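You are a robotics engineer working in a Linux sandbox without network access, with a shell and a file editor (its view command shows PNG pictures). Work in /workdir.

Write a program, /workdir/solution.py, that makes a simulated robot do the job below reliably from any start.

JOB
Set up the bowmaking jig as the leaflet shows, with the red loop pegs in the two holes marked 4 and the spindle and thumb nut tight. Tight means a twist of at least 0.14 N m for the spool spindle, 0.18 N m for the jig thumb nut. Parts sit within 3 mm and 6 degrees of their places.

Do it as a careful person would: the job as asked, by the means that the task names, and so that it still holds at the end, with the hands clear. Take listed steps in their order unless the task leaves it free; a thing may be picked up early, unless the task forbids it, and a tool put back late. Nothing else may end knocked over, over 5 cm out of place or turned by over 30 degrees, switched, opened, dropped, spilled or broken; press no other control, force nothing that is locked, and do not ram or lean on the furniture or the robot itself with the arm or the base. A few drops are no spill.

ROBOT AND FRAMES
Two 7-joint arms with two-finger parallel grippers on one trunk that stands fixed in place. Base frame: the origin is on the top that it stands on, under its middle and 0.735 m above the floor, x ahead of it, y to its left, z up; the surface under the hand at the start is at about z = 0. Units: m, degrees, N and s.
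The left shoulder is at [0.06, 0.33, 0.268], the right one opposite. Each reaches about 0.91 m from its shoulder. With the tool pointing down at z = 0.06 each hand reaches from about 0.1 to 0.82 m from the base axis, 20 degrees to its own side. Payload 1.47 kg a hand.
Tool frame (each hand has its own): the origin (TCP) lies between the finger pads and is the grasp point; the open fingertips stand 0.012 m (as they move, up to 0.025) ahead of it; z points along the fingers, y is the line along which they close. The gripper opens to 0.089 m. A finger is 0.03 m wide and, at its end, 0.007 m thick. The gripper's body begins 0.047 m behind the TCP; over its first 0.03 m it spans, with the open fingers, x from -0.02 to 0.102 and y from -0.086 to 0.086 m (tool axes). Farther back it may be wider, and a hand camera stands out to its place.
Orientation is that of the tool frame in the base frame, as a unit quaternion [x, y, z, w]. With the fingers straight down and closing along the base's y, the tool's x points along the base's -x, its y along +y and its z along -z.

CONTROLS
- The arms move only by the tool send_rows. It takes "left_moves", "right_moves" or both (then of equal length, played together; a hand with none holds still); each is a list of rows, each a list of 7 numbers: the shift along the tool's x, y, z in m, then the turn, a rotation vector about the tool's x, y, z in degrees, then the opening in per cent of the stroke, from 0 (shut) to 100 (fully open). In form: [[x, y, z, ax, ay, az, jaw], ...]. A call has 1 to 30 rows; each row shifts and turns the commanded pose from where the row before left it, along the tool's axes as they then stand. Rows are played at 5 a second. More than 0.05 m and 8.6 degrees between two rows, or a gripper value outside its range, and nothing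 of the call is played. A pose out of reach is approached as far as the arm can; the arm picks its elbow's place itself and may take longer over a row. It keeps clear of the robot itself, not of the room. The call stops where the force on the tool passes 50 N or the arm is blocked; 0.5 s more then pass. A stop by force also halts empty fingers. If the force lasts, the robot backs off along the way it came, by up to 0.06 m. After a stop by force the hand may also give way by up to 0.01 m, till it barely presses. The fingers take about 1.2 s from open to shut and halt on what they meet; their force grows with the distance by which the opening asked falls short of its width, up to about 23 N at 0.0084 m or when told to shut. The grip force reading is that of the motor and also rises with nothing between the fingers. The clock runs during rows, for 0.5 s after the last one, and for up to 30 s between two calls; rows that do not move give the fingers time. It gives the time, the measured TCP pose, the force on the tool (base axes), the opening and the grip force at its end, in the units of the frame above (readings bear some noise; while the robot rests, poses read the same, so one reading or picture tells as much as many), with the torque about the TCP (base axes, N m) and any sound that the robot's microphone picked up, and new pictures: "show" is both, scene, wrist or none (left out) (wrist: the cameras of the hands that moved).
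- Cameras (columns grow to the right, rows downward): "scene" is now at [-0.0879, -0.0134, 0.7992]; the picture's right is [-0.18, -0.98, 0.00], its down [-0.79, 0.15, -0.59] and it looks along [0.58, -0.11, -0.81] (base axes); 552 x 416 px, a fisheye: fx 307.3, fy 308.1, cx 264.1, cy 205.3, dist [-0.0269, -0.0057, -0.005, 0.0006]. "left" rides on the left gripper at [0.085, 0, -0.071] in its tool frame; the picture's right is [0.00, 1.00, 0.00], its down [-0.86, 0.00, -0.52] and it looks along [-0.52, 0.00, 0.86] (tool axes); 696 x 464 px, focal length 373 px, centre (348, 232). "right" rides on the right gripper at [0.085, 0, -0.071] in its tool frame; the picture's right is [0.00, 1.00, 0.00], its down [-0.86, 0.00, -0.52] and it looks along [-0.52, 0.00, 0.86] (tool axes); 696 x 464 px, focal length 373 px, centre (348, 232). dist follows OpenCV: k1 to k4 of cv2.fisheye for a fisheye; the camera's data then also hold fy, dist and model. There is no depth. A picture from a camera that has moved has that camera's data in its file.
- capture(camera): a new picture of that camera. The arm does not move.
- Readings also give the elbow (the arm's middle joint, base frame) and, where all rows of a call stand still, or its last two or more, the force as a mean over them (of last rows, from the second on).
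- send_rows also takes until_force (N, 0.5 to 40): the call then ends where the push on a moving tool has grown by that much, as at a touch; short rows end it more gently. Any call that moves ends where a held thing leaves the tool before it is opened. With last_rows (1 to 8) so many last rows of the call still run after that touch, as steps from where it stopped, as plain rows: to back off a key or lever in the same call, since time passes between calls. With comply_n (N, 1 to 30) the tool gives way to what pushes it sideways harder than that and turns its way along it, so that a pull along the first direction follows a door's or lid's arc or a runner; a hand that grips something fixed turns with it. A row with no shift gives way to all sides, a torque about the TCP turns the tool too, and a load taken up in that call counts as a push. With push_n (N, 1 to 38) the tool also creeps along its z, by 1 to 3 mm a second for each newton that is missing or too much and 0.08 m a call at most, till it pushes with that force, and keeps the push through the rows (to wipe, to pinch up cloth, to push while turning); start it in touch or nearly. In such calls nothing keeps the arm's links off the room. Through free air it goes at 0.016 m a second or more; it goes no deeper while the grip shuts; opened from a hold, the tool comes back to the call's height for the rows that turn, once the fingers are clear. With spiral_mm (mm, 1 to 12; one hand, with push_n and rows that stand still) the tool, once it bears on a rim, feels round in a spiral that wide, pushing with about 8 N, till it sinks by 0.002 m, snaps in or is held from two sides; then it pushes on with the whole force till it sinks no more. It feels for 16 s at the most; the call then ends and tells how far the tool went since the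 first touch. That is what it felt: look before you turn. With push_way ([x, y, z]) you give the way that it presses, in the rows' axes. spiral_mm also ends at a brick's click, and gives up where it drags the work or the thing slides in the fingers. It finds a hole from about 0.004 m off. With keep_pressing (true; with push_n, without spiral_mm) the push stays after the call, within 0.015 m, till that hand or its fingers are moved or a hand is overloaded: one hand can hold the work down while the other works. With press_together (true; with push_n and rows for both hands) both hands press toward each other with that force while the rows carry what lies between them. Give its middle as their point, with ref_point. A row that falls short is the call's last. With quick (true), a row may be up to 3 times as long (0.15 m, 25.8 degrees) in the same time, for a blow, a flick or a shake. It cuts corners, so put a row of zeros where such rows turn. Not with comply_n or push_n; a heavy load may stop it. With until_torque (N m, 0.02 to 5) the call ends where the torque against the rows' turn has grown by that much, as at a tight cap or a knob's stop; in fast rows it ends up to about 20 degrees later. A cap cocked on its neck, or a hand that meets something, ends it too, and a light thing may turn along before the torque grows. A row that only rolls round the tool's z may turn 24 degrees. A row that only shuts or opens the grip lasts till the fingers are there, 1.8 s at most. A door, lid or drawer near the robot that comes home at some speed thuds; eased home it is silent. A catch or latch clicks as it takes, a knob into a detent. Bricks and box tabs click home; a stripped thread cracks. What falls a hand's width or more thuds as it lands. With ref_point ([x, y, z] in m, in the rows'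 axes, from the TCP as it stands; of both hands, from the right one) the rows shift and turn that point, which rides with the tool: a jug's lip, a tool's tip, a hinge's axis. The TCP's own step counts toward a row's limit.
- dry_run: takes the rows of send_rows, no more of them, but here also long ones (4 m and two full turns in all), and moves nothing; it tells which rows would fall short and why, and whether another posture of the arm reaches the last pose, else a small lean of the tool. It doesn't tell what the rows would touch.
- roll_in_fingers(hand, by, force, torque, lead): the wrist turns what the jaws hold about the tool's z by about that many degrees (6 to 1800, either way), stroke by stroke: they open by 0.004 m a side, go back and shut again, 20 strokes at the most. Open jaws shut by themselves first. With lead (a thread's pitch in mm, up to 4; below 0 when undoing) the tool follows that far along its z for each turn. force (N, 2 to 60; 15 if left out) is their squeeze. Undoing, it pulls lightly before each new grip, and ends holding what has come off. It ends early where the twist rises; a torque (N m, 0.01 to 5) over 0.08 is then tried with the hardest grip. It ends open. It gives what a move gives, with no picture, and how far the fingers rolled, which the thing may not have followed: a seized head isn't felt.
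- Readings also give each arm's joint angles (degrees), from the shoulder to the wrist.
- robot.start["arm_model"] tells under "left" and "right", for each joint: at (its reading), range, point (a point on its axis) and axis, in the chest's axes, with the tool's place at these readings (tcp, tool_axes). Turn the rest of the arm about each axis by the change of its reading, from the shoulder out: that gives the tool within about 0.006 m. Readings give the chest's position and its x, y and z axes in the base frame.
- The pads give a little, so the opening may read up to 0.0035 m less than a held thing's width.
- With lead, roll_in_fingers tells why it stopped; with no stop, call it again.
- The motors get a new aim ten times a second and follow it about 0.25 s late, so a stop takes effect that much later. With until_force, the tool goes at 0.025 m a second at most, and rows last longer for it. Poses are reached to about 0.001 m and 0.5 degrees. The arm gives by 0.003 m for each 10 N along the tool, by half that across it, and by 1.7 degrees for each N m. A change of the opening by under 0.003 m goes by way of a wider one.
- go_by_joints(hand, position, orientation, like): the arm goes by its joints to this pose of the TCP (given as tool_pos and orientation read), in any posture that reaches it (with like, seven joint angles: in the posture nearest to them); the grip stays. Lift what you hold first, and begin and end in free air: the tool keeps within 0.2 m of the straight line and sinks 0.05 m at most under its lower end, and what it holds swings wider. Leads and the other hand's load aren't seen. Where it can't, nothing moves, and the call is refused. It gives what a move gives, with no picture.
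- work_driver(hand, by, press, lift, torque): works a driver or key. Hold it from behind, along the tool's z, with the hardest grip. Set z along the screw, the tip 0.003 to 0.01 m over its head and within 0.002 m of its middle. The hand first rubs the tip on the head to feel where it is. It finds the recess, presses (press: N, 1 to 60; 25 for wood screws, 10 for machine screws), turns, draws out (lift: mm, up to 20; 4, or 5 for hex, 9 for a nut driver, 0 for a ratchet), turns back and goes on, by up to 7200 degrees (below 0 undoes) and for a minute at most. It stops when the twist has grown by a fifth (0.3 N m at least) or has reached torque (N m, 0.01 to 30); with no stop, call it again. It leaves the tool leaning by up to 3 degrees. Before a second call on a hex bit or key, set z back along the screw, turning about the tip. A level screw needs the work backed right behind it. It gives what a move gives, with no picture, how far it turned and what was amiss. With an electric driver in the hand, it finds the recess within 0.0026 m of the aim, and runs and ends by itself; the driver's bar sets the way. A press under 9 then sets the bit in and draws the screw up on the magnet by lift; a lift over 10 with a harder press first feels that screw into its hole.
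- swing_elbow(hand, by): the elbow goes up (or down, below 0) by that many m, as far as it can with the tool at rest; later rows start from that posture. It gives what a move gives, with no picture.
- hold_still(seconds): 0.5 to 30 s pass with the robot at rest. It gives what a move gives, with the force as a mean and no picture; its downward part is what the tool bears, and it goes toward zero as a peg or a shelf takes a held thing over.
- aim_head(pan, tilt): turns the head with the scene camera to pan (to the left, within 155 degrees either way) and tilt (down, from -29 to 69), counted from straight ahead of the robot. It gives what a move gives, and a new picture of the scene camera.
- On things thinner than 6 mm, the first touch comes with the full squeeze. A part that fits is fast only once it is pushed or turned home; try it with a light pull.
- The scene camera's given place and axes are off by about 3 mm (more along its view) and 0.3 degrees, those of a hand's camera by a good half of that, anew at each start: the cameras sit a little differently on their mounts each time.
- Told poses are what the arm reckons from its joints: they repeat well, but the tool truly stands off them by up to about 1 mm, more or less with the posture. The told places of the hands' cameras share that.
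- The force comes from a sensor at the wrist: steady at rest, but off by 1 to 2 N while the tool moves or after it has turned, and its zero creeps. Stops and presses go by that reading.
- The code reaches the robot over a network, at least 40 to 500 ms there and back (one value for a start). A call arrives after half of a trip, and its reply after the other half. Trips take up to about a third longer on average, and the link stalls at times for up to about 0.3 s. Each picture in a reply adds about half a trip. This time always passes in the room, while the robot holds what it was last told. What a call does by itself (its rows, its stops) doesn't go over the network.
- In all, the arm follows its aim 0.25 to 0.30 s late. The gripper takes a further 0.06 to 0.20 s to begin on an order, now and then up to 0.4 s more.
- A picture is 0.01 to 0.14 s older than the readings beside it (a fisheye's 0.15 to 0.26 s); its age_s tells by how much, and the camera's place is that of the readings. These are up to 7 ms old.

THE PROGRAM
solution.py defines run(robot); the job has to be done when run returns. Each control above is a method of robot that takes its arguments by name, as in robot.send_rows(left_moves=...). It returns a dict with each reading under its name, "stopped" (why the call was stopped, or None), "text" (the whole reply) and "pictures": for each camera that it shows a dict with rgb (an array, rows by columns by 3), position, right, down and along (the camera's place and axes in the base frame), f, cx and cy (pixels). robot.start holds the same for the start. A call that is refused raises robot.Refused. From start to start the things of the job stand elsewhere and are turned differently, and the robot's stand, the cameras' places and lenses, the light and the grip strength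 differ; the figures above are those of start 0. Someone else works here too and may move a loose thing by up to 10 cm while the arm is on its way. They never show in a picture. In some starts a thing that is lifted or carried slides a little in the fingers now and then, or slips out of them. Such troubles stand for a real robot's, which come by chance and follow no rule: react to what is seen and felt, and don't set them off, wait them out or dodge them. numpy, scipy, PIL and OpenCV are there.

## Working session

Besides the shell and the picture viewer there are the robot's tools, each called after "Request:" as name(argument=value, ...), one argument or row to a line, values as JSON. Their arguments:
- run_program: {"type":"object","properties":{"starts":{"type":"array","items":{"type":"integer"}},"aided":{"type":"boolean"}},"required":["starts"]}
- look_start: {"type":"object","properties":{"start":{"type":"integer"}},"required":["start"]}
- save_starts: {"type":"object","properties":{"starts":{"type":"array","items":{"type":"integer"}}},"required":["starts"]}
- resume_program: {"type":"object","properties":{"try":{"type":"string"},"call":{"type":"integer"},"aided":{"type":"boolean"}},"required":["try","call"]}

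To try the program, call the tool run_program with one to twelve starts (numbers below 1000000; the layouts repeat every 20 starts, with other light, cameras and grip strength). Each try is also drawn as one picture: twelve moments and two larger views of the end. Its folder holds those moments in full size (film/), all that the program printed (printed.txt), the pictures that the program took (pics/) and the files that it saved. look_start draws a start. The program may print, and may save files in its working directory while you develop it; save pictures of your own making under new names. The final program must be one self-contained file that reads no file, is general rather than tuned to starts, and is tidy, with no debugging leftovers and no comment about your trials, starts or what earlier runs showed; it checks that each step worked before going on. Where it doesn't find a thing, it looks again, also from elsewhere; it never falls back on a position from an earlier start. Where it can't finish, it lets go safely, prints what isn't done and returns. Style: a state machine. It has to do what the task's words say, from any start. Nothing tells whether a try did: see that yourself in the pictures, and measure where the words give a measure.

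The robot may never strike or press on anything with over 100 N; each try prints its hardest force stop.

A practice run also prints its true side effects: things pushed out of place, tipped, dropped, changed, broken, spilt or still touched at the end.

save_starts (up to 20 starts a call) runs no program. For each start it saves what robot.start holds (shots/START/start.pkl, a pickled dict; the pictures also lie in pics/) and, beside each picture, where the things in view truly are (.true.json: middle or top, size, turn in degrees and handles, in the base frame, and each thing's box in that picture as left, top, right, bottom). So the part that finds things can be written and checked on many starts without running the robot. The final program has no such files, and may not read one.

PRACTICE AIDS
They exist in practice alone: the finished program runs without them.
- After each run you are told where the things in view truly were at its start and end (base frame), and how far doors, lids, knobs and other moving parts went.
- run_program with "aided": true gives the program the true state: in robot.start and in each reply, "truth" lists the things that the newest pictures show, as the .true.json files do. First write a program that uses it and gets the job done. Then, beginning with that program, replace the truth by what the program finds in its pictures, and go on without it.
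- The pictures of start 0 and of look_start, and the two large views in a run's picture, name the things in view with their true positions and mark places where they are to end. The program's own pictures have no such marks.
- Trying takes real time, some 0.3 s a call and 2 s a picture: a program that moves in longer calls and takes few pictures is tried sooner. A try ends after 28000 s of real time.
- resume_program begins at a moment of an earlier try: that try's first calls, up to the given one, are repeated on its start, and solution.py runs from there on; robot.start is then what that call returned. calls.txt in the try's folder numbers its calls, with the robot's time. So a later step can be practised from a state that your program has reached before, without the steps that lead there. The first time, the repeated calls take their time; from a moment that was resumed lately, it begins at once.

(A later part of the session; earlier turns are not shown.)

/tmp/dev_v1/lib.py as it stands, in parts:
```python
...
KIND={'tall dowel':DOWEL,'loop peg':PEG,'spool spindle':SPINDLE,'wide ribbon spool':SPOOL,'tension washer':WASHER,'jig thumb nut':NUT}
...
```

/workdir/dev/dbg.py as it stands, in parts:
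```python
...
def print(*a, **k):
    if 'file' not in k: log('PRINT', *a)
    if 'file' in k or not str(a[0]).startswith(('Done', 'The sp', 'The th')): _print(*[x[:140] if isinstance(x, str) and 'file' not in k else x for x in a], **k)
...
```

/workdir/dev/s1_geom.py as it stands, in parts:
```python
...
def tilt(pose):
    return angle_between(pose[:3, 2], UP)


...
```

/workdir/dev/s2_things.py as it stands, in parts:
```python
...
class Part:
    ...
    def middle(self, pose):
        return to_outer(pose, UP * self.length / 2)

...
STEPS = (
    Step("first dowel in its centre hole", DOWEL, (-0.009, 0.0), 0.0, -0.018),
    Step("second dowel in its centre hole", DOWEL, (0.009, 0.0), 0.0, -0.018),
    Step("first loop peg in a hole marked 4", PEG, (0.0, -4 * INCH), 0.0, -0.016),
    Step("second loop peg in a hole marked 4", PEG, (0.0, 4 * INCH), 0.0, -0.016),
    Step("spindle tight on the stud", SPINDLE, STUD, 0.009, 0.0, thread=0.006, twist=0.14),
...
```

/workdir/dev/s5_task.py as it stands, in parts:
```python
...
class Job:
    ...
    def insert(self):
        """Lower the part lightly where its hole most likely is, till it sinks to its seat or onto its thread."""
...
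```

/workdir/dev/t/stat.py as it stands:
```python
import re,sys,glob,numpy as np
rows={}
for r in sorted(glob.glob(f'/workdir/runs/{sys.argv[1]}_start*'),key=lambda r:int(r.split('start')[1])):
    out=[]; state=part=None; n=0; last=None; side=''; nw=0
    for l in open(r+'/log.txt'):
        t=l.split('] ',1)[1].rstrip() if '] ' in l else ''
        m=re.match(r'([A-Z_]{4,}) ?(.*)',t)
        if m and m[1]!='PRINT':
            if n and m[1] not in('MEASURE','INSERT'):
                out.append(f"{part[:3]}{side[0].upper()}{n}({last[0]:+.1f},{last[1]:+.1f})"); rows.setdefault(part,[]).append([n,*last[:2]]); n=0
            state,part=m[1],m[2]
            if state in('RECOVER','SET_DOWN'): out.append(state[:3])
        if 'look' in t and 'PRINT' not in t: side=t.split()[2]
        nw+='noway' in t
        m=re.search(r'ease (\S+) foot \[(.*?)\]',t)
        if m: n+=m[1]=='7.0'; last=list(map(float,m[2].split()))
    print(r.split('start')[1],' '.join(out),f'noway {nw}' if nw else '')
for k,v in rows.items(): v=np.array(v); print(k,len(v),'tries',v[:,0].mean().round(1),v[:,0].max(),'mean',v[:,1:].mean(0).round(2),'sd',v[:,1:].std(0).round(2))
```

Request:
run_program(
  starts=[41,24,26,31,53,36,7,9,10,12,14,15],
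  aided=true,
)

```text
start 41: the program ran to its end; ended at 1569 s after 818 calls; force stops 0; side effects: none; picture: runs/015_start41/film.png
truly, at the start (base frame, m): tall dowel middle [0.431, 0.26, 0.072], turned -90.0 degrees; tall dowel middle [0.431, 0.2, 0.072], turned -90.0 degrees; loop peg middle [0.261, 0.13, 0.047], turned -90.0 degrees; loop peg middle [0.261, 0.07, 0.047], turned -90.0 degrees; wide ribbon spool middle [0.32, -0.438, 0.03], turned 84.0 degrees; tension washer middle [0.173, -0.292, 0.014], turned 25.0 degrees; spool spindle middle [0.504, -0.048, 0.047], turned -169.0 degrees; jig thumb nut middle [0.265, -0.281, 0.015], turned 61.0 degrees; bowmaking jig middle [0.38, -0.06, 0.027], turned -90.0 degrees; jig project board middle [0.448, -0.06, 0.015], turned -90.0 degrees; leaflet middle [0.634, -0.06, 0.142], turned -90.0 degrees
truly, at the end (base frame, m): tall dowel middle [0.389, -0.02, 0.078], turned -78.0 degrees; tall dowel middle [0.371, -0.02, 0.078], turned -75.0 degrees; loop peg middle [0.38, -0.122, 0.053], turned -117.0 degrees; loop peg middle [0.381, 0.081, 0.053], turned -147.0 degrees; wide ribbon spool middle [0.38, -0.205, 0.071], turned 112.0 degrees; tension washer middle [0.38, -0.205, 0.097], turned -7.0 degrees; spool spindle middle [0.38, -0.205, 0.074], turned 117.0 degrees; jig thumb nut middle [0.38, -0.205, 0.107], turned 119.0 degrees; thin jute mesh roll middle [0.588, 0.52, 0.031], turned 0.0 degrees
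INSERT: the part does not go in
The jig is set up.

start 24: the program ran to its end; ended at 554 s after 333 calls; force stops 1, the hardest at 50 N; side effects: bench spool was pushed out of place; picture: runs/015_start24/film.png
truly, at the start (base frame, m): tall dowel middle [0.431, 0.26, 0.072], turned -90.0 degrees; tall dowel middle [0.431, 0.2, 0.072], turned -90.0 degrees; loop peg middle [0.261, 0.13, 0.047], turned -90.0 degrees; loop peg middle [0.261, 0.07, 0.047], turned -90.0 degrees; wide ribbon spool middle [0.39, -0.449, 0.03], turned -141.0 degrees; tension washer middle [0.153, -0.192, 0.011], turned -28.0 degrees; spool spindle middle [0.198, -0.25, 0.047], turned 75.0 degrees; jig thumb nut middle [0.202, -0.325, 0.015], turned 141.0 degrees; bowmaking jig middle [0.38, -0.06, 0.027], turned -90.0 degrees; jig project board middle [0.448, -0.06, 0.015], turned -90.0 degrees; leaflet middle [0.634, -0.06, 0.142], turned -90.0 degrees
truly, at the end (base frame, m): tall dowel middle [0.207, -0.01, 0.014], turned -119.0 degrees; tall dowel middle [0.28, 0.003, 0.072], turned -69.0 degrees; loop peg middle [0.12, -0.1, 0.047], turned -91.0 degrees; loop peg middle [0.131, -0.159, 0.047], turned -115.0 degrees; wide ribbon spool middle [0.352, -0.645, 0.03], turned -131.0 degrees; tension washer middle [0.068, -0.429, 0.01], turned -39.0 degrees; spool spindle middle [0.127, -0.484, 0.047], turned 85.0 degrees; jig thumb nut middle [0.144, -0.557, 0.015], turned 152.0 degrees; thin jute mesh roll middle [0.588, 0.52, 0.031], turned 0.0 degrees
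MEASURE: stopped in row 8 (left hand): the force on the tool passed its limit at 50 N (the readings are from after the stop); the commanded 
RECOVER: the left arm fell short
RECOVER: the left arm fell short
CALIBRATE: the left arm fell short
CALIBRATE: the left arm fell short
CALIBRATE: the left arm fell short
CALIBRATE: the left arm fell short
CALIBRATE: the left arm fell short
CALIBRATE: the left arm fell short
Not done: first dowel in its centre hole; second dowel in its centre hole; first loop peg in a hole marked 4; second loop peg in a hole mark

start 26: the program ran to its end; ended at 1354 s after 629 calls; force stops 0; side effects: none; picture: runs/015_start26/film.png
truly, at the start (base frame, m): tall dowel middle [0.431, 0.31, 0.072], turned -90.0 degrees; tall dowel middle [0.431, 0.25, 0.072], turned -90.0 degrees; loop peg middle [0.261, 0.18, 0.047], turned -90.0 degrees; loop peg middle [0.261, 0.12, 0.047], turned -90.0 degrees; wide ribbon spool middle [0.355, -0.275, 0.03], turned 166.0 degrees; tension washer middle [0.265, 0.232, 0.014], turned 6.0 degrees; spool spindle middle [0.088, -0.182, 0.011], turned -138.0 degrees; jig thumb nut middle [0.241, -0.219, 0.015], turned -41.0 degrees; bowmaking jig middle [0.38, -0.01, 0.027], turned -90.0 degrees; jig project board middle [0.448, -0.01, 0.015], turned -90.0 degrees; leaflet middle [0.634, -0.01, 0.142], turned -90.0 degrees
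truly, at the end (base frame, m): tall dowel middle [0.389, 0.03, 0.078], turned -90.0 degrees; tall dowel middle [0.371, 0.03, 0.078], turned -75.0 degrees; loop peg middle [0.381, 0.131, 0.053], turned -59.0 degrees; loop peg middle [0.38, -0.072, 0.053], turned -150.0 degrees; wide ribbon spool middle [0.381, -0.155, 0.071], turned 146.0 degrees; tension washer middle [0.38, -0.154, 0.097], turned -75.0 degrees; spool spindle middle [0.38, -0.155, 0.074], turned 33.0 degrees; jig thumb nut middle [0.38, -0.155, 0.107], turned 12.0 degrees; thin jute mesh roll middle [0.588, 0.57, 0.031], turned 0.0 degrees
PICK: the fingers met something on the way down
The jig is set up.

start 31: the program ran to its end; ended at 1233 s after 527 calls; force stops 0; side effects: none; picture: runs/015_start31/film.png
truly, at the start (base frame, m): tall dowel middle [0.431, 0.36, 0.072], turned -90.0 degrees; tall dowel middle [0.431, 0.3, 0.072], turned -90.0 degrees; loop peg middle [0.261, 0.23, 0.047], turned -90.0 degrees; loop peg middle [0.261, 0.17, 0.047], turned -90.0 degrees; wide ribbon spool middle [0.289, -0.251, 0.03], turned 149.0 degrees; tension washer middle [0.306, -0.338, 0.014], turned -106.0 degrees; spool spindle middle [0.363, -0.302, 0.047], turned 145.0 degrees; jig thumb nut middle [0.156, -0.036, 0.013], turned -45.0 degrees; bowmaking jig middle [0.381, 0.04, 0.027], turned -90.0 degrees; jig project board middle [0.448, 0.04, 0.015], turned -90.0 degrees; leaflet middle [0.634, 0.04, 0.142], turned -90.0 degrees
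truly, at the end (base frame, m): tall dowel middle [0.389, 0.08, 0.078], turned -90.0 degrees; tall dowel middle [0.371, 0.08, 0.078], turned -90.0 degrees; loop peg middle [0.38, 0.181, 0.053], turned -60.0 degrees; loop peg middle [0.38, -0.022, 0.053], turned -165.0 degrees; wide ribbon spool middle [0.381, -0.105, 0.071], turned 133.0 degrees; tension washer middle [0.38, -0.106, 0.097], turned -109.0 degrees; jig thumb nut middle [0.38, -0.105, 0.107], turned 155.0 degrees; thin jute mesh roll middle [0.588, 0.62, 0.031], turned 0.0 degrees; bowmaking jig middle [0.38, 0.04, 0.027], turned -90.0 degrees
INSPECT: a dowel is no longer on its seat
The jig is set up.

start 53: the program ran to its end; ended at 1354 s after 616 calls; force stops 0; side effects: none; picture: runs/015_start53/film.png
truly, at the start (base frame, m): tall dowel middle [0.431, 0.31, 0.072], turned -90.0 degrees; tall dowel middle [0.431, 0.25, 0.072], turned -90.0 degrees; loop peg middle [0.261, 0.18, 0.047], turned -90.0 degrees; loop peg middle [0.261, 0.12, 0.047], turned -90.0 degrees; wide ribbon spool middle [0.179, -0.07, 0.03], turned 85.0 degrees; tension washer middle [0.236, -0.2, 0.014], turned -2.0 degrees; spool spindle middle [0.361, -0.394, 0.047], turned -9.0 degrees; jig thumb nut middle [0.185, 0.008, 0.015], turned 118.0 degrees; bowmaking jig middle [0.38, -0.01, 0.027], turned -90.0 degrees; jig project board middle [0.448, -0.01, 0.015], turned -90.0 degrees; leaflet middle [0.634, -0.01, 0.142], turned -90.0 degrees
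truly, at the end (base frame, m): tall dowel middle [0.372, 0.03, 0.078], turned -90.0 degrees; tall dowel middle [0.389, 0.03, 0.078], turned -77.0 degrees; loop peg middle [0.381, 0.131, 0.053], turned -58.0 degrees; loop peg middle [0.38, -0.072, 0.053], turned -150.0 degrees; wide ribbon spool middle [0.381, -0.155, 0.071], turned 24.0 degrees; jig thumb nut middle [0.38, -0.155, 0.107], turned 23.0 degrees; thin jute mesh roll middle [0.588, 0.57, 0.031], turned 0.0 degrees
INSPECT: a dowel is no longer on its seat
PICK: the fingers met something on the way down
Not done: second dowel in its centre hole.

start 36: the program ran to its end; ended at 1185 s after 522 calls; force stops 0; side effects: none; picture: runs/015_start36/film.png
truly, at the start (base frame, m): tall dowel middle [0.43, 0.41, 0.072], turned -90.0 degrees; tall dowel middle [0.43, 0.35, 0.072], turned -90.0 degrees; loop peg middle [0.26, 0.28, 0.047], turned -90.0 degrees; loop peg middle [0.26, 0.22, 0.047], turned -90.0 degrees; wide ribbon spool middle [0.185, -0.136, 0.03], turned -99.0 degrees; tension washer middle [0.255, 0.361, 0.014], turned -112.0 degrees; spool spindle middle [0.499, -0.102, 0.047], turned -76.0 degrees; jig thumb nut middle [0.193, 0.193, 0.015], turned -56.0 degrees; thin jute mesh roll middle [0.588, 0.67, 0.031], turned 0.0 degrees; bowmaking jig middle [0.38, 0.09, 0.027], turned -90.0 degrees; jig project board middle [0.448, 0.09, 0.015], turned -90.0 degrees; leaflet middle [0.634, 0.09, 0.142], turned -90.0 degrees
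truly, at the end (base frame, m): tall dowel middle [0.389, 0.13, 0.078], turned -104.0 degrees; tall dowel middle [0.371, 0.13, 0.078], turned -90.0 degrees; loop peg middle [0.381, 0.231, 0.053], turned -76.0 degrees; loop peg middle [0.38, 0.029, 0.053], turned -59.0 degrees; wide ribbon spool middle [0.381, -0.055, 0.071], turned -23.0 degrees; tension washer middle [0.38, -0.054, 0.097], turned 0.0 degrees; spool spindle middle [0.38, -0.055, 0.074], turned -151.0 degrees; jig thumb nut middle [0.38, -0.055, 0.107], turned -152.0 degrees; bowmaking jig middle [0.38, 0.09, 0.027], turned -90.0 degrees; leaflet middle [0.634, 0.09, 0.142], turned -90.0 degrees; jig project board middle [0.448, 0.09, 0.015], turned -90.0 degrees; thin jute mesh roll middle [0.588, 0.67, 0.031], turned 0.0 degrees
MEASURE: right hand would fall short: row 1 (row 1: the arm is stretched; short by 0.061 m and 0.0 degrees; another posture of the arm reach
The jig is set up.

start 7: the program ran to its end; ended at 1066 s after 464 calls; force stops 0; side effects: none; picture: runs/015_start7/film.png
truly, at the start (base frame, m): tall dowel middle [0.481, 0.31, 0.072], turned -90.0 degrees; tall dowel middle [0.481, 0.25, 0.072], turned -90.0 degrees; loop peg middle [0.311, 0.18, 0.047], turned -90.0 degrees; loop peg middle [0.311, 0.12, 0.047], turned -90.0 degrees; wide ribbon spool middle [0.534, -0.169, 0.03], turned -106.0 degrees; tension washer middle [0.294, -0.256, 0.014], turned -136.0 degrees; spool spindle middle [0.44, -0.321, 0.047], turned 36.0 degrees; jig thumb nut middle [0.237, -0.12, 0.015], turned 110.0 degrees; bowmaking jig middle [0.43, -0.01, 0.027], turned -90.0 degrees; jig project board middle [0.498, -0.01, 0.015], turned -90.0 degrees; leaflet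 middle [0.684, -0.01, 0.142], turned -90.0 degrees
truly, at the end (base frame, m): tall dowel middle [0.439, 0.03, 0.078], turned -91.0 degrees; tall dowel middle [0.421, 0.03, 0.078], turned -75.0 degrees; loop peg middle [0.431, 0.132, 0.053], turned -60.0 degrees; loop peg middle [0.43, -0.071, 0.053], turned -150.0 degrees; wide ribbon spool middle [0.431, -0.155, 0.071], turned 162.0 degrees; tension washer middle [0.43, -0.154, 0.097], turned -164.0 degrees; spool spindle middle [0.43, -0.155, 0.074], turned 36.0 degrees; jig thumb nut middle [0.43, -0.155, 0.107], turned 48.0 degrees; thin jute mesh roll middle [0.638, 0.57, 0.031], turned 0.0 degrees
The jig is set up.

start 9: the program ran to its end; ended at 1283 s after 511 calls; force stops 0; side effects: none; picture: runs/015_start9/film.png
truly, at the start (base frame, m): tall dowel middle [0.481, 0.31, 0.072], turned -90.0 degrees; tall dowel middle [0.481, 0.25, 0.072], turned -90.0 degrees; loop peg middle [0.311, 0.18, 0.047], turned -90.0 degrees; loop peg middle [0.311, 0.12, 0.047], turned -90.0 degrees; wide ribbon spool middle [0.418, -0.256, 0.03], turned 118.0 degrees; tension washer middle [0.538, 0.026, 0.014], turned -64.0 degrees; spool spindle middle [0.53, -0.104, 0.047], turned 129.0 degrees; jig thumb nut middle [0.465, -0.381, 0.015], turned -80.0 degrees; bowmaking jig middle [0.43, -0.01, 0.027], turned -90.0 degrees; jig project board middle [0.498, -0.01, 0.015], turned -90.0 degrees; leaflet middle [0.684, -0.01, 0.142], turned -90.0 degrees
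truly, at the end (base frame, m): tall dowel middle [0.439, 0.03, 0.078], turned -90.0 degrees; tall dowel middle [0.421, 0.03, 0.078], turned 42.0 degrees; loop peg middle [0.431, 0.131, 0.053], turned -59.0 degrees; loop peg middle [0.43, -0.072, 0.053], turned -150.0 degrees; wide ribbon spool middle [0.431, -0.155, 0.071], turned 99.0 degrees; tension washer middle [0.429, -0.155, 0.097], turned -144.0 degrees; spool spindle middle [0.43, -0.155, 0.074], turned 113.0 degrees; jig thumb nut middle [0.43, -0.155, 0.107], turned -103.0 degrees; thin jute mesh roll middle [0.638, 0.57, 0.031], turned 0.0 degrees
MEASURE: the part slipped out of the fingers
The jig is set up.

start 10: the program ran to its end; ended at 1084 s after 454 calls; force stops 0; side effects: none; picture: runs/015_start10/film.png
truly, at the start (base frame, m): tall dowel middle [0.431, 0.36, 0.072], turned -90.0 degrees; tall dowel middle [0.431, 0.3, 0.072], turned -90.0 degrees; loop peg middle [0.261, 0.23, 0.047], turned -90.0 degrees; loop peg middle [0.261, 0.17, 0.047], turned -90.0 degrees; wide ribbon spool middle [0.481, -0.081, 0.03], turned 152.0 degrees; tension washer middle [0.314, -0.333, 0.014], turned -85.0 degrees; spool spindle middle [0.504, 0.003, 0.047], turned 23.0 degrees; jig thumb nut middle [0.219, 0.145, 0.015], turned -88.0 degrees; bowmaking jig middle [0.381, 0.04, 0.027], turned -90.0 degrees; jig project board middle [0.448, 0.04, 0.015], turned -90.0 degrees; leaflet middle [0.634, 0.04, 0.142], turned -90.0 degrees
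truly, at the end (base frame, m): tall dowel middle [0.371, 0.08, 0.078], turned -114.0 degrees; tall dowel middle [0.389, 0.08, 0.078], turned -89.0 degrees; loop peg middle [0.38, 0.182, 0.053], turned -59.0 degrees; loop peg middle [0.38, -0.022, 0.053], turned -168.0 degrees; wide ribbon spool middle [0.381, -0.105, 0.071], turned 86.0 degrees; tension washer middle [0.38, -0.105, 0.097], turned -90.0 degrees; spool spindle middle [0.38, -0.105, 0.074], turned -57.0 degrees; jig thumb nut middle [0.38, -0.105, 0.107], turned -129.0 degrees; thin jute mesh roll middle [0.588, 0.62, 0.031], turned 0.0 degrees; bowmaking jig middle [0.38, 0.04, 0.027], turned -90.0 degrees
The jig is set up.

start 12: the program ran to its end; ended at 1079 s after 456 calls; force stops 0; side effects: none; picture: runs/015_start12/film.png
truly, at the start (base frame, m): tall dowel middle [0.481, 0.41, 0.072], turned -90.0 degrees; tall dowel middle [0.481, 0.35, 0.072], turned -90.0 degrees; loop peg middle [0.311, 0.28, 0.047], turned -90.0 degrees; loop peg middle [0.311, 0.22, 0.047], turned -90.0 degrees; wide ribbon spool middle [0.364, -0.288, 0.03], turned 163.0 degrees; tension washer middle [0.269, -0.023, 0.014], turned -20.0 degrees; spool spindle middle [0.37, -0.193, 0.047], turned -126.0 degrees; jig thumb nut middle [0.322, 0.08, 0.015], turned 158.0 degrees; bowmaking jig middle [0.431, 0.09, 0.027], turned -90.0 degrees; jig project board middle [0.498, 0.09, 0.015], turned -90.0 degrees; leaflet middle [0.684, 0.09, 0.142], turned -90.0 degrees
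truly, at the end (base frame, m): tall dowel middle [0.422, 0.13, 0.078], turned -104.0 degrees; tall dowel middle [0.44, 0.13, 0.078], turned -90.0 degrees; loop peg middle [0.431, 0.231, 0.053], turned -75.0 degrees; loop peg middle [0.431, 0.029, 0.053], turned -59.0 degrees; wide ribbon spool middle [0.431, -0.055, 0.071], turned 146.0 degrees; tension washer middle [0.43, -0.055, 0.097], turned -81.0 degrees; jig thumb nut middle [0.431, -0.055, 0.107], turned 64.0 degrees; bowmaking jig middle [0.431, 0.09, 0.027], turned -90.0 degrees; jig project board middle [0.498, 0.09, 0.015], turned -90.0 degrees; leaflet middle [0.684, 0.09, 0.142], turned -90.0 degrees
The jig is set up.

start 14: the program ran to its end; ended at 1304 s after 475 calls; force stops 0; side effects: none; picture: runs/015_start14/film.png
truly, at the start (base frame, m): tall dowel middle [0.481, 0.26, 0.072], turned -90.0 degrees; tall dowel middle [0.481, 0.2, 0.072], turned -90.0 degrees; loop peg middle [0.311, 0.13, 0.047], turned -90.0 degrees; loop peg middle [0.311, 0.07, 0.047], turned -90.0 degrees; wide ribbon spool middle [0.255, -0.241, 0.03], turned 177.0 degrees; tension washer middle [0.222, -0.152, 0.014], turned -134.0 degrees; spool spindle middle [0.523, -0.035, 0.047], turned 92.0 degrees; jig thumb nut middle [0.334, -0.277, 0.015], turned -6.0 degrees; bowmaking jig middle [0.43, -0.06, 0.027], turned -90.0 degrees; jig project board middle [0.498, -0.06, 0.015], turned -90.0 degrees; leaflet middle [0.684, -0.06, 0.142], turned -90.0 degrees
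truly, at the end (base frame, m): tall dowel middle [0.439, -0.02, 0.078], turned -76.0 degrees; tall dowel middle [0.421, -0.02, 0.078], turned -75.0 degrees; loop peg middle [0.431, 0.081, 0.053], turned -45.0 degrees; loop peg middle [0.43, -0.122, 0.053], turned -150.0 degrees; wide ribbon spool middle [0.431, -0.205, 0.071], turned -111.0 degrees; tension washer middle [0.431, -0.205, 0.097], turned 177.0 degrees; spool spindle middle [0.43, -0.205, 0.074], turned 62.0 degrees; jig thumb nut middle [0.43, -0.205, 0.107], turned -27.0 degrees; thin jute mesh roll middle [0.638, 0.52, 0.031], turned 0.0 degrees
The jig is set up.

start 15: the program ran to its end; ended at 1046 s after 475 calls; force stops 0; side effects: none; picture: runs/015_start15/film.png
truly, at the start (base frame, m): tall dowel middle [0.481, 0.26, 0.072], turned -90.0 degrees; tall dowel middle [0.481, 0.2, 0.072], turned -90.0 degrees; loop peg middle [0.311, 0.13, 0.047], turned -90.0 degrees; loop peg middle [0.311, 0.07, 0.047], turned -90.0 degrees; wide ribbon spool middle [0.397, -0.303, 0.03], turned 89.0 degrees; tension washer middle [0.217, 0.023, 0.014], turned 2.0 degrees; spool spindle middle [0.217, -0.216, 0.047], turned 161.0 degrees; jig thumb nut middle [0.533, -0.188, 0.015], turned 162.0 degrees; bowmaking jig middle [0.43, -0.06, 0.027], turned -90.0 degrees; jig project board middle [0.498, -0.06, 0.015], turned -90.0 degrees; leaflet middle [0.684, -0.06, 0.142], turned -90.0 degrees
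truly, at the end (base frame, m): tall dowel middle [0.439, -0.02, 0.078], turned -75.0 degrees; tall dowel middle [0.422, -0.02, 0.078], turned -75.0 degrees; loop peg middle [0.431, 0.081, 0.053], turned -37.0 degrees; loop peg middle [0.43, -0.122, 0.053], turned -149.0 degrees; wide ribbon spool middle [0.431, -0.205, 0.071], turned 85.0 degrees; tension washer middle [0.431, -0.205, 0.097], turned -83.0 degrees; spool spindle middle [0.43, -0.205, 0.074], turned -124.0 degrees; jig thumb nut middle [0.43, -0.205, 0.107], turned 88.0 degrees; thin jute mesh roll middle [0.638, 0.52, 0.031], turned 0.0 degrees
The jig is set up.
```

```bash
cd /workdir; python3 dev/t/stat.py 015; sed -n '/CHOOSE dowel/,$p' runs/015_start24/log.txt | cut -c1-250 | head -60
```

```text
7 dowL1(+0.0,+0.4) dowL1(+0.5,+0.1) looR1(-0.0,-0.2) looL1(-0.1,+0.3) spiR1(-0.8,-0.9) spoR1(+1.0,-0.3) wasR1(+0.8,+0.2) thuR1(+0.2,-1.2) 
9 REC dowL1(+1.5,-0.2) dowL1(+0.2,+0.0) looR1(-0.1,+0.1) looL1(-0.0,-0.5) spiR1(-0.3,-0.7) spoR1(+1.1,+0.1) wasR1(+0.0,-0.3) thuR1(+0.1,-0.5) 
10 dowL1(+0.0,+0.2) dowL1(+0.1,-0.5) looR1(-0.3,-0.6) looL1(-0.3,+0.0) spiR1(+0.3,-0.7) spoR1(+1.0,-0.1) wasR1(-0.1,+0.1) thuR1(-0.5,-0.4) 
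12 dowL1(+0.6,+0.1) dowL1(-0.2,+0.3) looL1(-0.2,+0.5) looL1(+0.2,-0.4) spiR1(-0.2,-1.1) spoR1(+0.7,-0.2) wasR1(-0.4,-0.2) thuR1(-0.5,-0.9) 
14 dowL1(-0.7,-0.0) dowL1(-0.4,-0.5) looR1(-1.9,+0.8) looL1(-0.1,+0.1) spiR1(-0.3,-0.5) spoL1(+0.7,+0.3) wasR1(-0.3,+0.3) thuR1(-0.2,+0.0) 
15 dowL1(-0.2,+0.3) dowL1(-0.7,+0.1) looR1(+0.1,+0.3) looL1(+0.4,-0.0) spiL1(+0.5,+0.4) spoR1(+0.5,+0.3) wasR1(+0.2,+0.1) thuR1(-0.7,+0.2) noway 3
24 REC REC REC REC REC REC REC REC 
26 dowL1(-0.0,+0.6) dowL1(-0.2,+0.2) looR1(-0.2,-0.2) looL1(+0.2,-0.5) SET REC SET SET spiR1(+0.4,-0.7) spoR1(+1.0,+0.0) wasR1(+0.1,-0.2) thuL1(-0.3,-0.6) noway 8
31 dowL1(-0.1,-0.1) dowL1(-0.5,-0.0) looR1(+0.4,+0.1) looL1(-0.5,-0.3) spiR1(-0.2,-0.4) spoR1(+0.8,+0.5) wasR1(-0.2,-0.2) SET thuR1(-0.0,-0.3) REC 
36 dowL1(+1.0,+0.1) dowL1(+0.1,+0.3) looL1(+0.0,+0.2) looL1(-0.3,-0.1) spiR1(-0.2,-0.5) spoL1(+0.6,+0.1) REC wasR1(-0.0,+0.3) thuR1(-0.6,-0.1) noway 1
41 dowL1(-0.1,-0.1) dowL1(+0.1,-0.3) looR24(-2.1,-1.3) REC looR1(+0.0,+0.1) looR1(-0.1,+0.0) spiR1(-0.5,-0.6) spoR2(+0.3,-0.3) SET wasL1(-0.6,-0.0) thuL1(-0.0,+0.1) noway 8
53 dowL1(-0.0,+0.1) dowL1(-0.5,+0.2) looR1(-0.1,+0.1) looL1(-0.1,+0.9) spiR1(+0.2,+0.1) spoR1(+0.6,+0.0) wasL1(+0.1,-0.7) thuR1(-0.1,+0.1) REC REC 
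dowel 22 tries 1.0 1.0 mean [0.02 0.06] sd [0.51 0.26]
loop peg 23 tries 2.0 24.0 mean [-0.22 -0.03] sd [0.59 0.46]
spindle 11 tries 1.0 1.0 mean [-0.1  -0.51] sd [0.38 0.41]
spool 11 tries 1.1 2.0 mean [0.75 0.04] sd [0.24 0.25]
washer 11 tries 1.0 1.0 mean [-0.04 -0.05] sd [0.35 0.29]
thumb nut 11 tries 1.0 1.0 mean [-0.24 -0.33] sd [0.29 0.43]
[76s c44] CHOOSE dowel
[76s c44]   plan None 0.2s
[76s c44]   plan ('left', 'yaw -15 tilt 0', 'grip', [0.0, 0.0, 12.0], True, [0.372, -0.02, 0.018], 'yaw -0 tilt 0') 3.1s
[112s c47] LOCATE dowel
[116s c52]   look p013 left [0.481 0.31  0.257] J [  2 -10   1 123   0  67  48]
[121s c56]   look p014 left [0.456 0.236 0.196] J [ 13 -10   1 133   0  57 -31]
[121s c56]   search dowel [0.55, 0.53, 0.17] ['[0.431 0.26  0.071] t0 e-t [-0.4 -0.3 -1. ] tilt 0', '[0.43 0.2  0.07] t0 e-t [-1.  -0.5 -1.8] tilt 0'] 3.5s
[121s c56] APPROACH dowel
[121s c56]   plan ('left', 'yaw -15 tilt 0', 'grip', [0.0, 0.0, 12.0], True, [0.372, -0.02, 0.018], 'yaw -0 tilt 0') 2.2s
[129s c58] PICK dowel
[130s c60]   look p015 left [0.43 0.26 0.17] J [  9 -14   2 142   0  52  -5]
[130s c60]   search dowel [0.54, 0.54] ['[0.431 0.199 0.071] t0 e-t [-0.2 -0.8 -0.9] tilt 0', '[0.431 0.26  0.071] t0 e-t [-0.4 -0.5 -0.9] tilt 0'] 5.1s
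[149s c68]   shut 0.0099 28.0
[153s c70] MEASURE dowel
[155s c72] PRINT MEASURE: stopped in row 8 (left hand): the force on the tool passed its limit at 50 N (the readings are from after the stop); the commanded pose is now the measured one
[155s c72] RECOVER dowel
[159s c74] PRINT RECOVER: the left arm fell short
[159s c74] RECOVER dowel
[161s c76] PRINT RECOVER: the left arm fell short
[161s c76] RECOVER dowel
[169s c80]   touch [-0.1 -0.5  7.1] z 0.1087 foot [-110.5  -19.4  -28. ] F [-0.1  0.   0. ]
[175s c84] SURVEY dowel
[181s c88]   look p016 left [0.46 0.27 0.32] J [ 15 -18   2 122 -15  73  80]
[184s c91]   look p017 left [0.28 0.27 0.32] J [ 33 -52  -1 143 -16  90  93]
[187s c94]   look p018 left [0.36 0.08 0.32] J [ 46 -14   2 117 -14  82 110]
[196s c99]   look p019 right [ 0.46  -0.271  0.32 ] J [ 15 -18   1 122 -15  73  80]
[199s c102]   look p020 right [ 0.281 -0.27   0.32 ] J [ 33 -52  -1 143 -16  89  92]
[203s c105]   look p021 right [ 0.361 -0.08   0.32 ] J [ 45 -14   3 117 -14  82 110]
[203s c105] CALIBRATE dowel
[208s c109]   look p022 right [ 0.266 -0.224  0.18 ] J [ 25 -50   2 164   2  66 118]
[214s c112]   look p023 right [ 0.266 -0.225  0.2  ] J [ 54 -55 -23 160 -19  73  19]
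[220s c115]   look p024 right [ 0.266 -0.224  0.18 ] J [ 81 -70 -45 160 -42  84 -79]
[220s c115]   jigfit 0.67
[235s c123]   look p025 left [ 0.268 -0.225  0.18 ] J [  67   26    3   90   -2   64 -119]
[237s c124] PRINT CALIBRATE: the left arm fell short
[237s c124] RECOVER dowel
[238s c125] SURVEY dowel
[243s c129]   look p026 left [0.46  0.269 0.32 ] J [  2 -21   0 126  14  68 -62]
[246s c132]   look p027 left [0.281 0.27  0.32 ] J [  2 -60   0 148  13  84 -58]
[250s c135]   look p028 left [0.36  0.081 0.32 ] J [ 36 -29   1 133   7  62 -26]
[257s c140]   look p029 right [ 0.46 -0.27  0.32] J [  2 -21   0 126  14  68 -63]
[260s c143]   look p030 right [ 0.28  -0.27   0.321] J [  2 -60   0 148  13  84 -58]
[263s c146]   look p031 right [ 0.36  -0.081  0.32 ] J [ 36 -28   1 133   7  62 -26]
[263s c146] CALIBRATE dowel
[272s c150]   look p032 right [ 0.267 -0.225  0.18 ] J [ 24 -49   2 164   2  66 118]
[278s c153]   look p033 right [ 0.267 -0.226  0.2  ] J [ 54 -55 -23 160 -20  73  19]
[284s c156]   look p034 right [ 0.267 -0.226  0.181] J [ 82 -70 -45 160 -42  85 -79]
[284s c156]   jigfit 0.66
[298s c164]   look p035 left [ 0.267 -0.225  0.18 ] J [  67   26    4   91   -2   63 -119]
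[300s c165] PRINT CALIBRATE: the left arm fell short
[300s c165] RECOVER dowel
[301s c166] SURVEY dowel
[306s c170]   look p036 left [0.46 0.27 0.32] J [ 10 -26   0 131  -3  60  11]
[309s c173]   look p037 left [0.28 0.27 0.32] J [ 21 -65   0 151  -6  80  21]
[313s c176]   look p038 left [0.36  0.081 0.32 ] J [ 43 -26   2 130 -11  65  49]
[321s c181]   look p039 right [ 0.46  -0.271  0.32 ] J [  9 -26   0 132  -3  60  11]
[324s c184]   look p040 right [ 0.28  -0.271  0.32 ] J [ 21 -65   0 151  -6  80  21]
[327s c187]   look p041 right [ 0.36  -0.081  0.32 ] J [ 44 -26   2 130 -11  66  49]
[327s c187] CALIBRATE dowel
[333s c191]   look p042 right [ 0.266 -0.226  0.18 ] J [ 24 -49   2 164   2  66 118]
```

View /workdir/runs/015_start24/film.png

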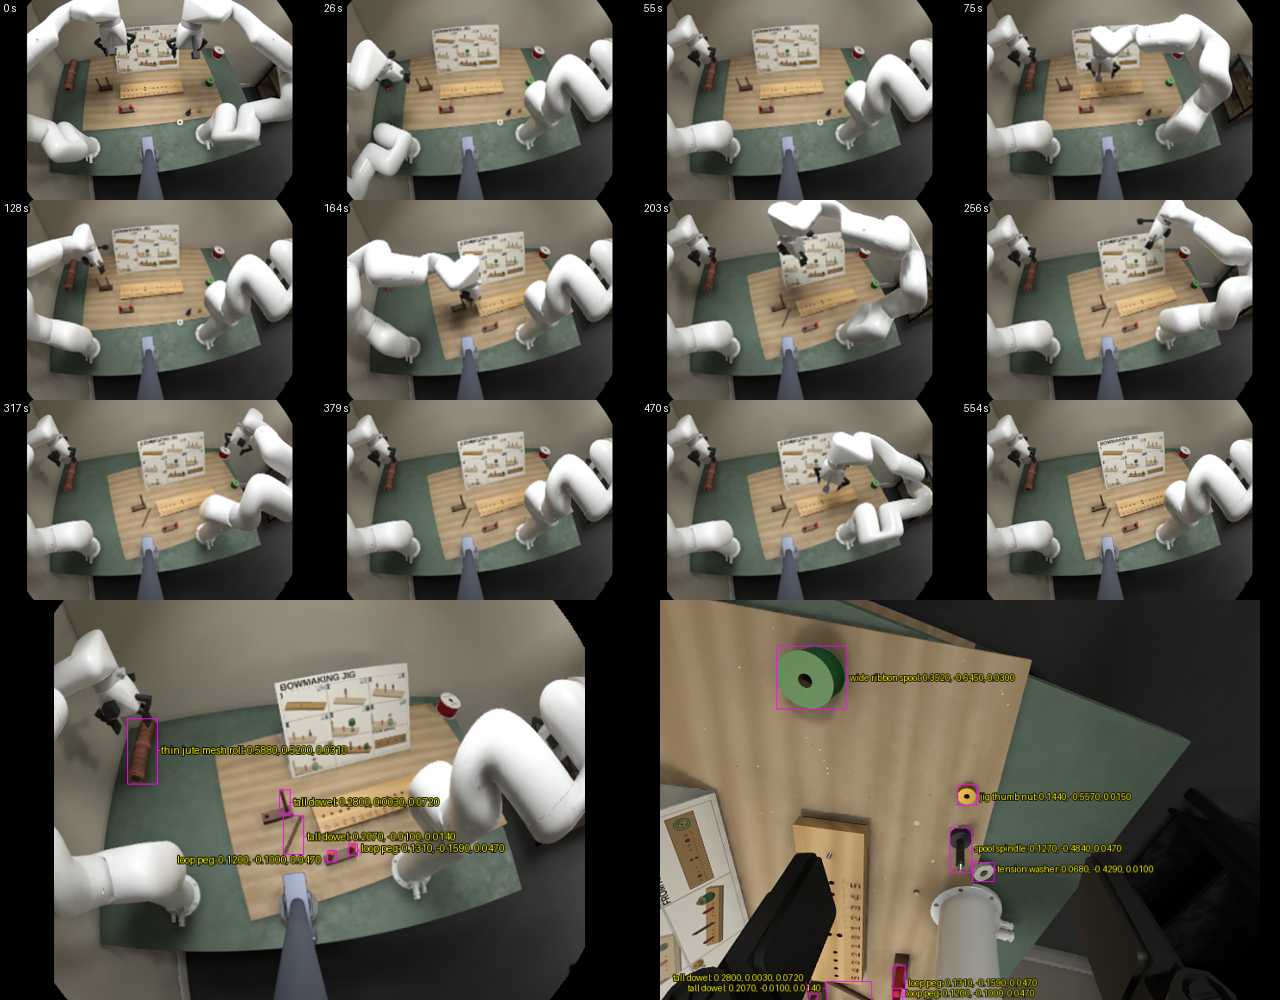

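```bash
cd /workdir; sed -n '/TAKE_STOCK/,/CHOOSE dowel/p' runs/015_start24/log.txt | cut -c1-250 | head -9; cat > dev/t/st.py <<'E'
import sys; sys.path.insert(0,'/workdir/dev')
import lib; from lib import *
import __main__
OBJ=[*STEPS,*KIND.values(),Arm,Bench,Plan,Job]
def load(f):
    class U(pickle.Unpickler):
        def persistent_load(s,p): return None if p in('robot','none') else OBJ[p]
    return U(open(f,'rb')).load()
if __name__=='__main__':
    j=load(sys.argv[1])
    for P,ps in j.bench.loose.items(): print(P.name,[(P.middle(p).round(3).tolist(),round(tilt(p))) for p in ps])
    print('holes',np.round(j.bench.holder_holes,3).tolist())
E
python3 dev/t/st.py runs/015_start24/st_0070_MEASURE.pk; for r in runs/01[35]_start*; do echo $r $(grep -m1 "search dowel" $r/log.txt | cut -c20-170); done
```

```text
[76s c44] TAKE_STOCK dowel
[76s c44]   search dowel [0.51, 0.26, 0.25] ['[0.431 0.26  0.071] t0 e-t [-0.  -0.4 -0.7] tilt 0', '[0.269 0.118 0.011] t90 e-t [-162.1  -82.2  -61.3] tilt 0'] 9.5s
[76s c44]   search loop peg [0.68, 0.64] ['[0.261 0.13  0.047] t0 e-t [-0.3 -0.4  0.2] tilt 0', '[0.26  0.069 0.046] t0 e-t [-0.6 -0.5 -0.6] tilt 0'] 7.0s
[76s c44]   search spindle [0.61] ['[ 0.198 -0.25   0.046] t0 e-t [-0.3 -0.5 -1.4] tilt 0'] 5.7s
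[76s c44]   search spool [0.58] ['[ 0.391 -0.45   0.031] t3 e-t [ 1.2 -1.3  0.7] tilt 0'] 4.7s
[76s c44]   search washer [0.6] ['[ 0.154 -0.192  0.01 ] t22 e-t [ 1.  -0.1 -1. ] tilt 24'] 2.9s
[76s c44]   search thumb nut [0.59] ['[ 0.203 -0.325  0.015] t0 e-t [ 0.7 -0.5  0.4] tilt 0'] 2.8s
[76s c44] CHOOSE dowel
dowel [([0.269, 0.118, 0.011], 90)]
loop peg [([0.261, 0.13, 0.047], 0), ([0.26, 0.069, 0.046], 0)]
spindle [([0.198, -0.25, 0.046], 0)]
spool [([0.391, -0.45, 0.031], 3)]
washer [([0.154, -0.192, 0.01], 22)]
thumb nut [([0.203, -0.325, 0.015], 0)]
holes [[0.431, 0.26, 0.011], [0.261, 0.13, 0.014], [0.26, 0.069, 0.013]]
runs/013_start11 dowel [0.45, 0.23, 0.17] ['[0.433 0.36 0.073] t0 e-t [1.6 0.4 1.4] tilt 0'] 9.2s
runs/013_start16 dowel [0.41, 0.28, 0.28] ['[0.43 0.41 0.072] t0 e-t [-0.8 -0.2 0.4] tilt 0', '[0.43 0.35 0.072] t0 e-t [-0.5 0.5 0. ] tilt 0'] 9.3s
runs/013_start19 dowel [0.51, 0.28, 0.24] ['[0.43 0.26 0.071] t0 e-t [-1.2 0.2 -1. ] tilt 0', '[0.437 0.204 0.087] t0 e-t [ 5.9 3.8 15. ] tilt 0'] 11.1s
runs/013_start2 dowel [0.5, 0.39, 0.26] ['[0.479 0.208 0.076] t0 e-t [-1.6 -1.8 4. ] tilt 0', '[0.481 0.151 0.07 ] t0 e-t [ 0.1 1.2 -2.3] tilt 0'] 7.0s
runs/013_start21 dowel [0.4, 0.23, 0.2] ['[0.431 0.26 0.072] t0 e-t [ 0.3 0.5 -0.4] tilt 0'] 10.7s
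runs/013_start27 dowel [0.52, 0.46, 0.24] ['[0.48 0.31 0.071] t0 e-t [-0.8 -0.2 -0.9] tilt 0', '[0.48 0.25 0.071] t0 e-t [-0.8 -0.5 -0.6] tilt 0'] 7.3s
runs/013_start3 dowel [0.39, 0.23, 0.22] ['[0.481 0.359 0.073] t0 e-t [ 0.4 -1.3 0.8] tilt 0'] 9.4s
runs/013_start33 dowel [0.47, 0.26, 0.25] ['[0.431 0.31 0.071] t0 e-t [-0.4 0.1 -0.6] tilt 0', '[0.43 0.25 0.084] t0 e-t [-1.3 -0. 11.8] tilt 0'] 10.0s
runs/013_start4 dowel [0.47, 0.29, 0.27] ['[0.432 0.26 0.071] t0 e-t [ 0.9 -0.2 -0.6] tilt 0', '[0.439 0.205 0.085] t3 e-t [ 8. 4.6 12.8] tilt 0'] 10.7s
runs/013_start5 dowel [0.42, 0.28, 0.23] ['[0.43 0.36 0.072] t0 e-t [-1.1 0.4 -0.1] tilt 0', '[0.429 0.3 0.078] t0 e-t [-1.7 0.5 6.1] tilt 0'] 9.6s
runs/013_start6 dowel [0.47, 0.25, 0.21] ['[0.431 0.31 0.071] t0 e-t [ 0.2 -0.4 -1. ] tilt 0'] 10.5s
runs/013_start8 dowel [0.38, 0.29, 0.22] ['[0.481 0.36 0.068] t0 e-t [ 0.1 -0.3 -4.2] tilt 0', '[0.481 0.299 0.07 ] t0 e-t [-0.3 -0.8 -1.7] tilt 0'] 8.5s
runs/015_start10 dowel [0.33, 0.19, 0.17] ['[0.429 0.36 0.079] t0 e-t [-2.2 0.4 7.2] tilt 0'] 10.9s
runs/015_start12 dowel [0.54, 0.27, 0.25] ['[0.48 0.419 0.07 ] t8 e-t [-1.4 8.6 -1.9] tilt 0', '[0.472 0.389 0.023] t90 e-t [ -9.1 -21.3 -48.6] tilt 0'] 8.3s
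runs/015_start14 dowel [0.44, 0.32, 0.23] ['[0.48 0.259 0.072] t0 e-t [-0.6 -0.9 -0.1] tilt 0', '[0.478 0.196 0.072] t4 e-t [-2.9 -4.4 0.3] tilt 0'] 9.9s
runs/015_start15 dowel [0.54, 0.37, 0.23] ['[0.48 0.259 0.071] t0 e-t [-1.1 -1.2 -0.8] tilt 0', '[0.479 0.196 0.071] t0 e-t [-1.7 -3.6 -0.6] tilt 0'] 10.0s
runs/015_start24 dowel [0.51, 0.26, 0.25] ['[0.431 0.26 0.071] t0 e-t [-0. -0.4 -0.7] tilt 0', '[0.269 0.118 0.011] t90 e-t [-162.1 -82.2 -61.3] tilt 0'] 9.5s
runs/015_start26 dowel [0.52, 0.33, 0.24] ['[0.431 0.312 0.072] t0 e-t [-0.2 1.5 -0.4] tilt 0', '[0.431 0.251 0.083] t0 e-t [ 0.2 1.2 11. ] tilt 0'] 9.8s
runs/015_start31 dowel [0.42, 0.32, 0.23] ['[0.429 0.36 0.078] t0 e-t [-1.8 -0.2 5.8] tilt 0', '[0.43 0.3 0.071] t0 e-t [-1.3 -0.2 -1.2] tilt 0'] 9.2s
runs/015_start36 dowel [0.46, 0.32, 0.27] ['[0.43 0.41 0.078] t0 e-t [-0.4 -0.3 5.8] tilt 0', '[0.429 0.35 0.081] t0 e-t [-0.7 0.1 9. ] tilt 0'] 9.8s
runs/015_start41 dowel [0.53, 0.29, 0.25] ['[0.43 0.26 0.071] t0 e-t [-1. -0.1 -0.8] tilt 0', '[0.43 0.2 0.084] t0 e-t [-0.7 -0.1 11.5] tilt 0'] 10.3s
runs/015_start53 dowel [0.32, 0.21, 0.18] ['[0.428 0.31 0.072] t0 e-t [-3. 0.1 -0.4] tilt 0'] 9.4s
runs/015_start7 dowel [0.47, 0.4, 0.24] ['[0.481 0.311 0.071] t0 e-t [ 0.2 0.5 -0.8] tilt 0', '[0.481 0.25 0.071] t0 e-t [-0.1 0.5 -0.6] tilt 0'] 9.7s
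runs/015_start9 dowel [0.48, 0.42, 0.23] ['[0.481 0.31 0.071] t0 e-t [ 0. 0.4 -0.5] tilt 0', '[0.481 0.25 0.072] t0 e-t [-0.3 0.2 0. ] tilt 0'] 9.4s
```

```bash
cd /workdir/runs; sed -n '/\] INSPECT/,$p' 015_start53/log.txt | grep -v " look " | cut -c1-210 | head -50; echo; sed -n '/\] INSPECT/,$p' 015_start31/log.txt | grep -v " look " | cut -c1-210 | head -20
```

```text
[1073s c452] INSPECT 
[1078s c457]   jig 0.79 [379.9  28.5  35.9] -0.18
[1078s c457]   seated dowel True q 0.49 [ 0.2  0.3 -0.5] e-t [-1.1 -1.5 -0.1] tilt 0
[1078s c457]   seated dowel False q 0.5 [0.  0.  5.6] e-t [-0.1 -1.6 -0.1] tilt 0
[1078s c457] PRINT INSPECT: a dowel is no longer on its seat
[1078s c457] RECOVER dowel
[1078s c457] SURVEY dowel
[1102s c477] TAKE_STOCK dowel
[1102s c477]   search dowel [0.4, 0.17] ['[0.389 0.029 0.077] t0 e-t [-0. -1. -1.] tilt 0'] 6.2s
[1102s c477] CHOOSE dowel
[1102s c477]   plan ('left', 'yaw 0 tilt 0', 'grip', [-11.0, 0.0, 12.0], True, [0.389, 0.029, 0.018], 'yaw 0 tilt 0') 0.7s
[1102s c477] LOCATE dowel
[1122s c486]   search dowel [0.56, 0.45] ['[0.378 0.04  0.062] t0 e-t [  6.1   9.7 -15.9] tilt 0'] 1.7s
[1122s c486] APPROACH dowel
[1122s c486]   plan ('left', 'yaw 60 tilt 0', 'grip', [-11.0, -0.0, 12.0], True, [0.389, 0.029, 0.018], 'yaw 0 tilt 0') 0.6s
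[1129s c488] PICK dowel
[1130s c490]   search dowel [0.44, 0.36] ['[0.388 0.03  0.077] t0 e-t [-0.9 -0.1 -0.7] tilt 0'] 3.5s
[1135s c491] LOCATE dowel
[1147s c500]   search dowel [0.55, 0.44] ['[0.378 0.04  0.062] t0 e-t [  6.1   9.6 -16.4] tilt 0'] 1.9s
[1147s c500] APPROACH dowel
[1147s c500]   plan ('left', 'yaw 60 tilt 0', 'grip', [-11.0, -0.0, 12.0], True, [0.389, 0.029, 0.018], 'yaw 0 tilt 0') 0.6s
[1154s c502] PICK dowel
[1155s c504]   search dowel [0.42, 0.37] ['[0.388 0.03  0.077] t0 e-t [-0.8 -0.1 -0.8] tilt 0'] 3.5s
[1160s c505] LOCATE dowel
[1171s c514]   search dowel [0.55, 0.44] ['[0.378 0.04  0.062] t0 e-t [  6.    9.7 -16.1] tilt 0'] 1.7s
[1171s c514] APPROACH dowel
[1171s c514]   plan ('left', 'yaw 60 tilt 0', 'grip', [-11.0, -0.0, 12.0], True, [0.389, 0.029, 0.018], 'yaw 0 tilt 0') 0.8s
[1178s c516] PICK dowel
[1179s c518]   search dowel [0.4, 0.38] ['[0.388 0.03  0.077] t0 e-t [-0.9 -0.1 -0.9] tilt 0'] 3.5s
[1184s c519] LOCATE dowel
[1196s c528]   search dowel [0.54, 0.44] ['[0.378 0.04  0.061] t0 e-t [  6.    9.9 -16.7] tilt 0'] 1.8s
[1196s c528] APPROACH dowel
[1196s c528]   plan ('left', 'yaw 60 tilt 0', 'grip', [-11.0, -0.0, 12.0], True, [0.389, 0.029, 0.018], 'yaw 0 tilt 0') 0.8s
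[1203s c530] PICK dowel
[1204s c532]   search dowel [0.41, 0.37] ['[0.388 0.03  0.077] t0 e-t [-1.  0. -1.] tilt 0'] 3.6s
[1209s c533] LOCATE dowel
[1221s c542]   search dowel [0.54, 0.44] ['[0.378 0.039 0.062] t0 e-t [  6.1   9.5 -16. ] tilt 0'] 2.0s
[1221s c542] APPROACH dowel
[1221s c542]   plan ('left', 'yaw 60 tilt 0', 'grip', [-11.0, -0.0, 12.0], True, [0.389, 0.029, 0.018], 'yaw 0 tilt 0') 0.8s
[1228s c544] PICK dowel
[1229s c546]   search dowel [0.42, 0.36] ['[0.388 0.03  0.077] t0 e-t [-0.8 -0.2 -0.7] tilt 0'] 3.6s
[1234s c547] LOCATE dowel
[1246s c556]   search dowel [0.55, 0.45] ['[0.378 0.04  0.061] t0 e-t [  6.    9.9 -16.5] tilt 0'] 1.8s
[1246s c556] APPROACH dowel
[1246s c556]   plan ('left', 'yaw 60 tilt 0', 'grip', [-11.0, -0.0, 12.0], True, [0.389, 0.029, 0.018], 'yaw 0 tilt 0') 0.8s
[1253s c558] PICK dowel
[1254s c560]   search dowel [0.43, 0.38] ['[0.388 0.03  0.077] t0 e-t [-0.9  0.  -0.9] tilt 0'] 4.0s
[1259s c561] LOCATE dowel
[1271s c570]   search dowel [0.55, 0.44] ['[0.378 0.04  0.062] t0 e-t [  6.    9.7 -16. ] tilt 0'] 2.1s
[1271s c570] APPROACH dowel

[1165s c480] INSPECT 
[1170s c485]   jig 0.73 [379.7  79.2  36. ] -0.19
[1170s c485]   seated dowel True q 0.45 [-0.1 -0.1 -0.3] e-t [-0.3 -0.8  0. ] tilt 0
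[1170s c485]   seated dowel False q 0.51 [0.  0.1 4.6] e-t [-0.3 -0.8  0. ] tilt 0
[1170s c485] PRINT INSPECT: a dowel is no longer on its seat
[1170s c485] RECOVER dowel
[1170s c485] SURVEY dowel
[1197s c506] TAKE_STOCK dowel
[1197s c506]   search dowel [0.53, 0.15] ['[0.389 0.08  0.078] t0 e-t [-0.1 -0.4 -0.3] tilt 0'] 4.9s
[1197s c506] CHOOSE dowel
[1197s c506]   plan ('left', 'yaw 0 tilt 0', 'grip', [-11.0, 0.0, 12.0], True, [0.39, 0.079, 0.018], 'yaw 0 tilt 0') 0.8s
[1197s c506] LOCATE dowel
[1217s c515]   search dowel [0.61, 0.61] ['[0.389 0.08  0.077] t0 e-t [-0.4 -0.2 -0.8] tilt 0'] 1.7s
[1217s c515] CHECK dowel
[1225s c521]   jig 0.69 [380.   79.4  36. ] 0.24
[1225s c521]   seated dowel True q 0.6 [-0.1  0.1 -0.2] e-t [ 0.  -0.5  0. ] tilt 0
[1225s c521] PRINT Done: second dowel in its centre hole.
[1225s c521] CHOOSE 
[1225s c521] INSPECT 
[1230s c526]   jig 0.71 [379.7  79.8  36. ] 0.16
```

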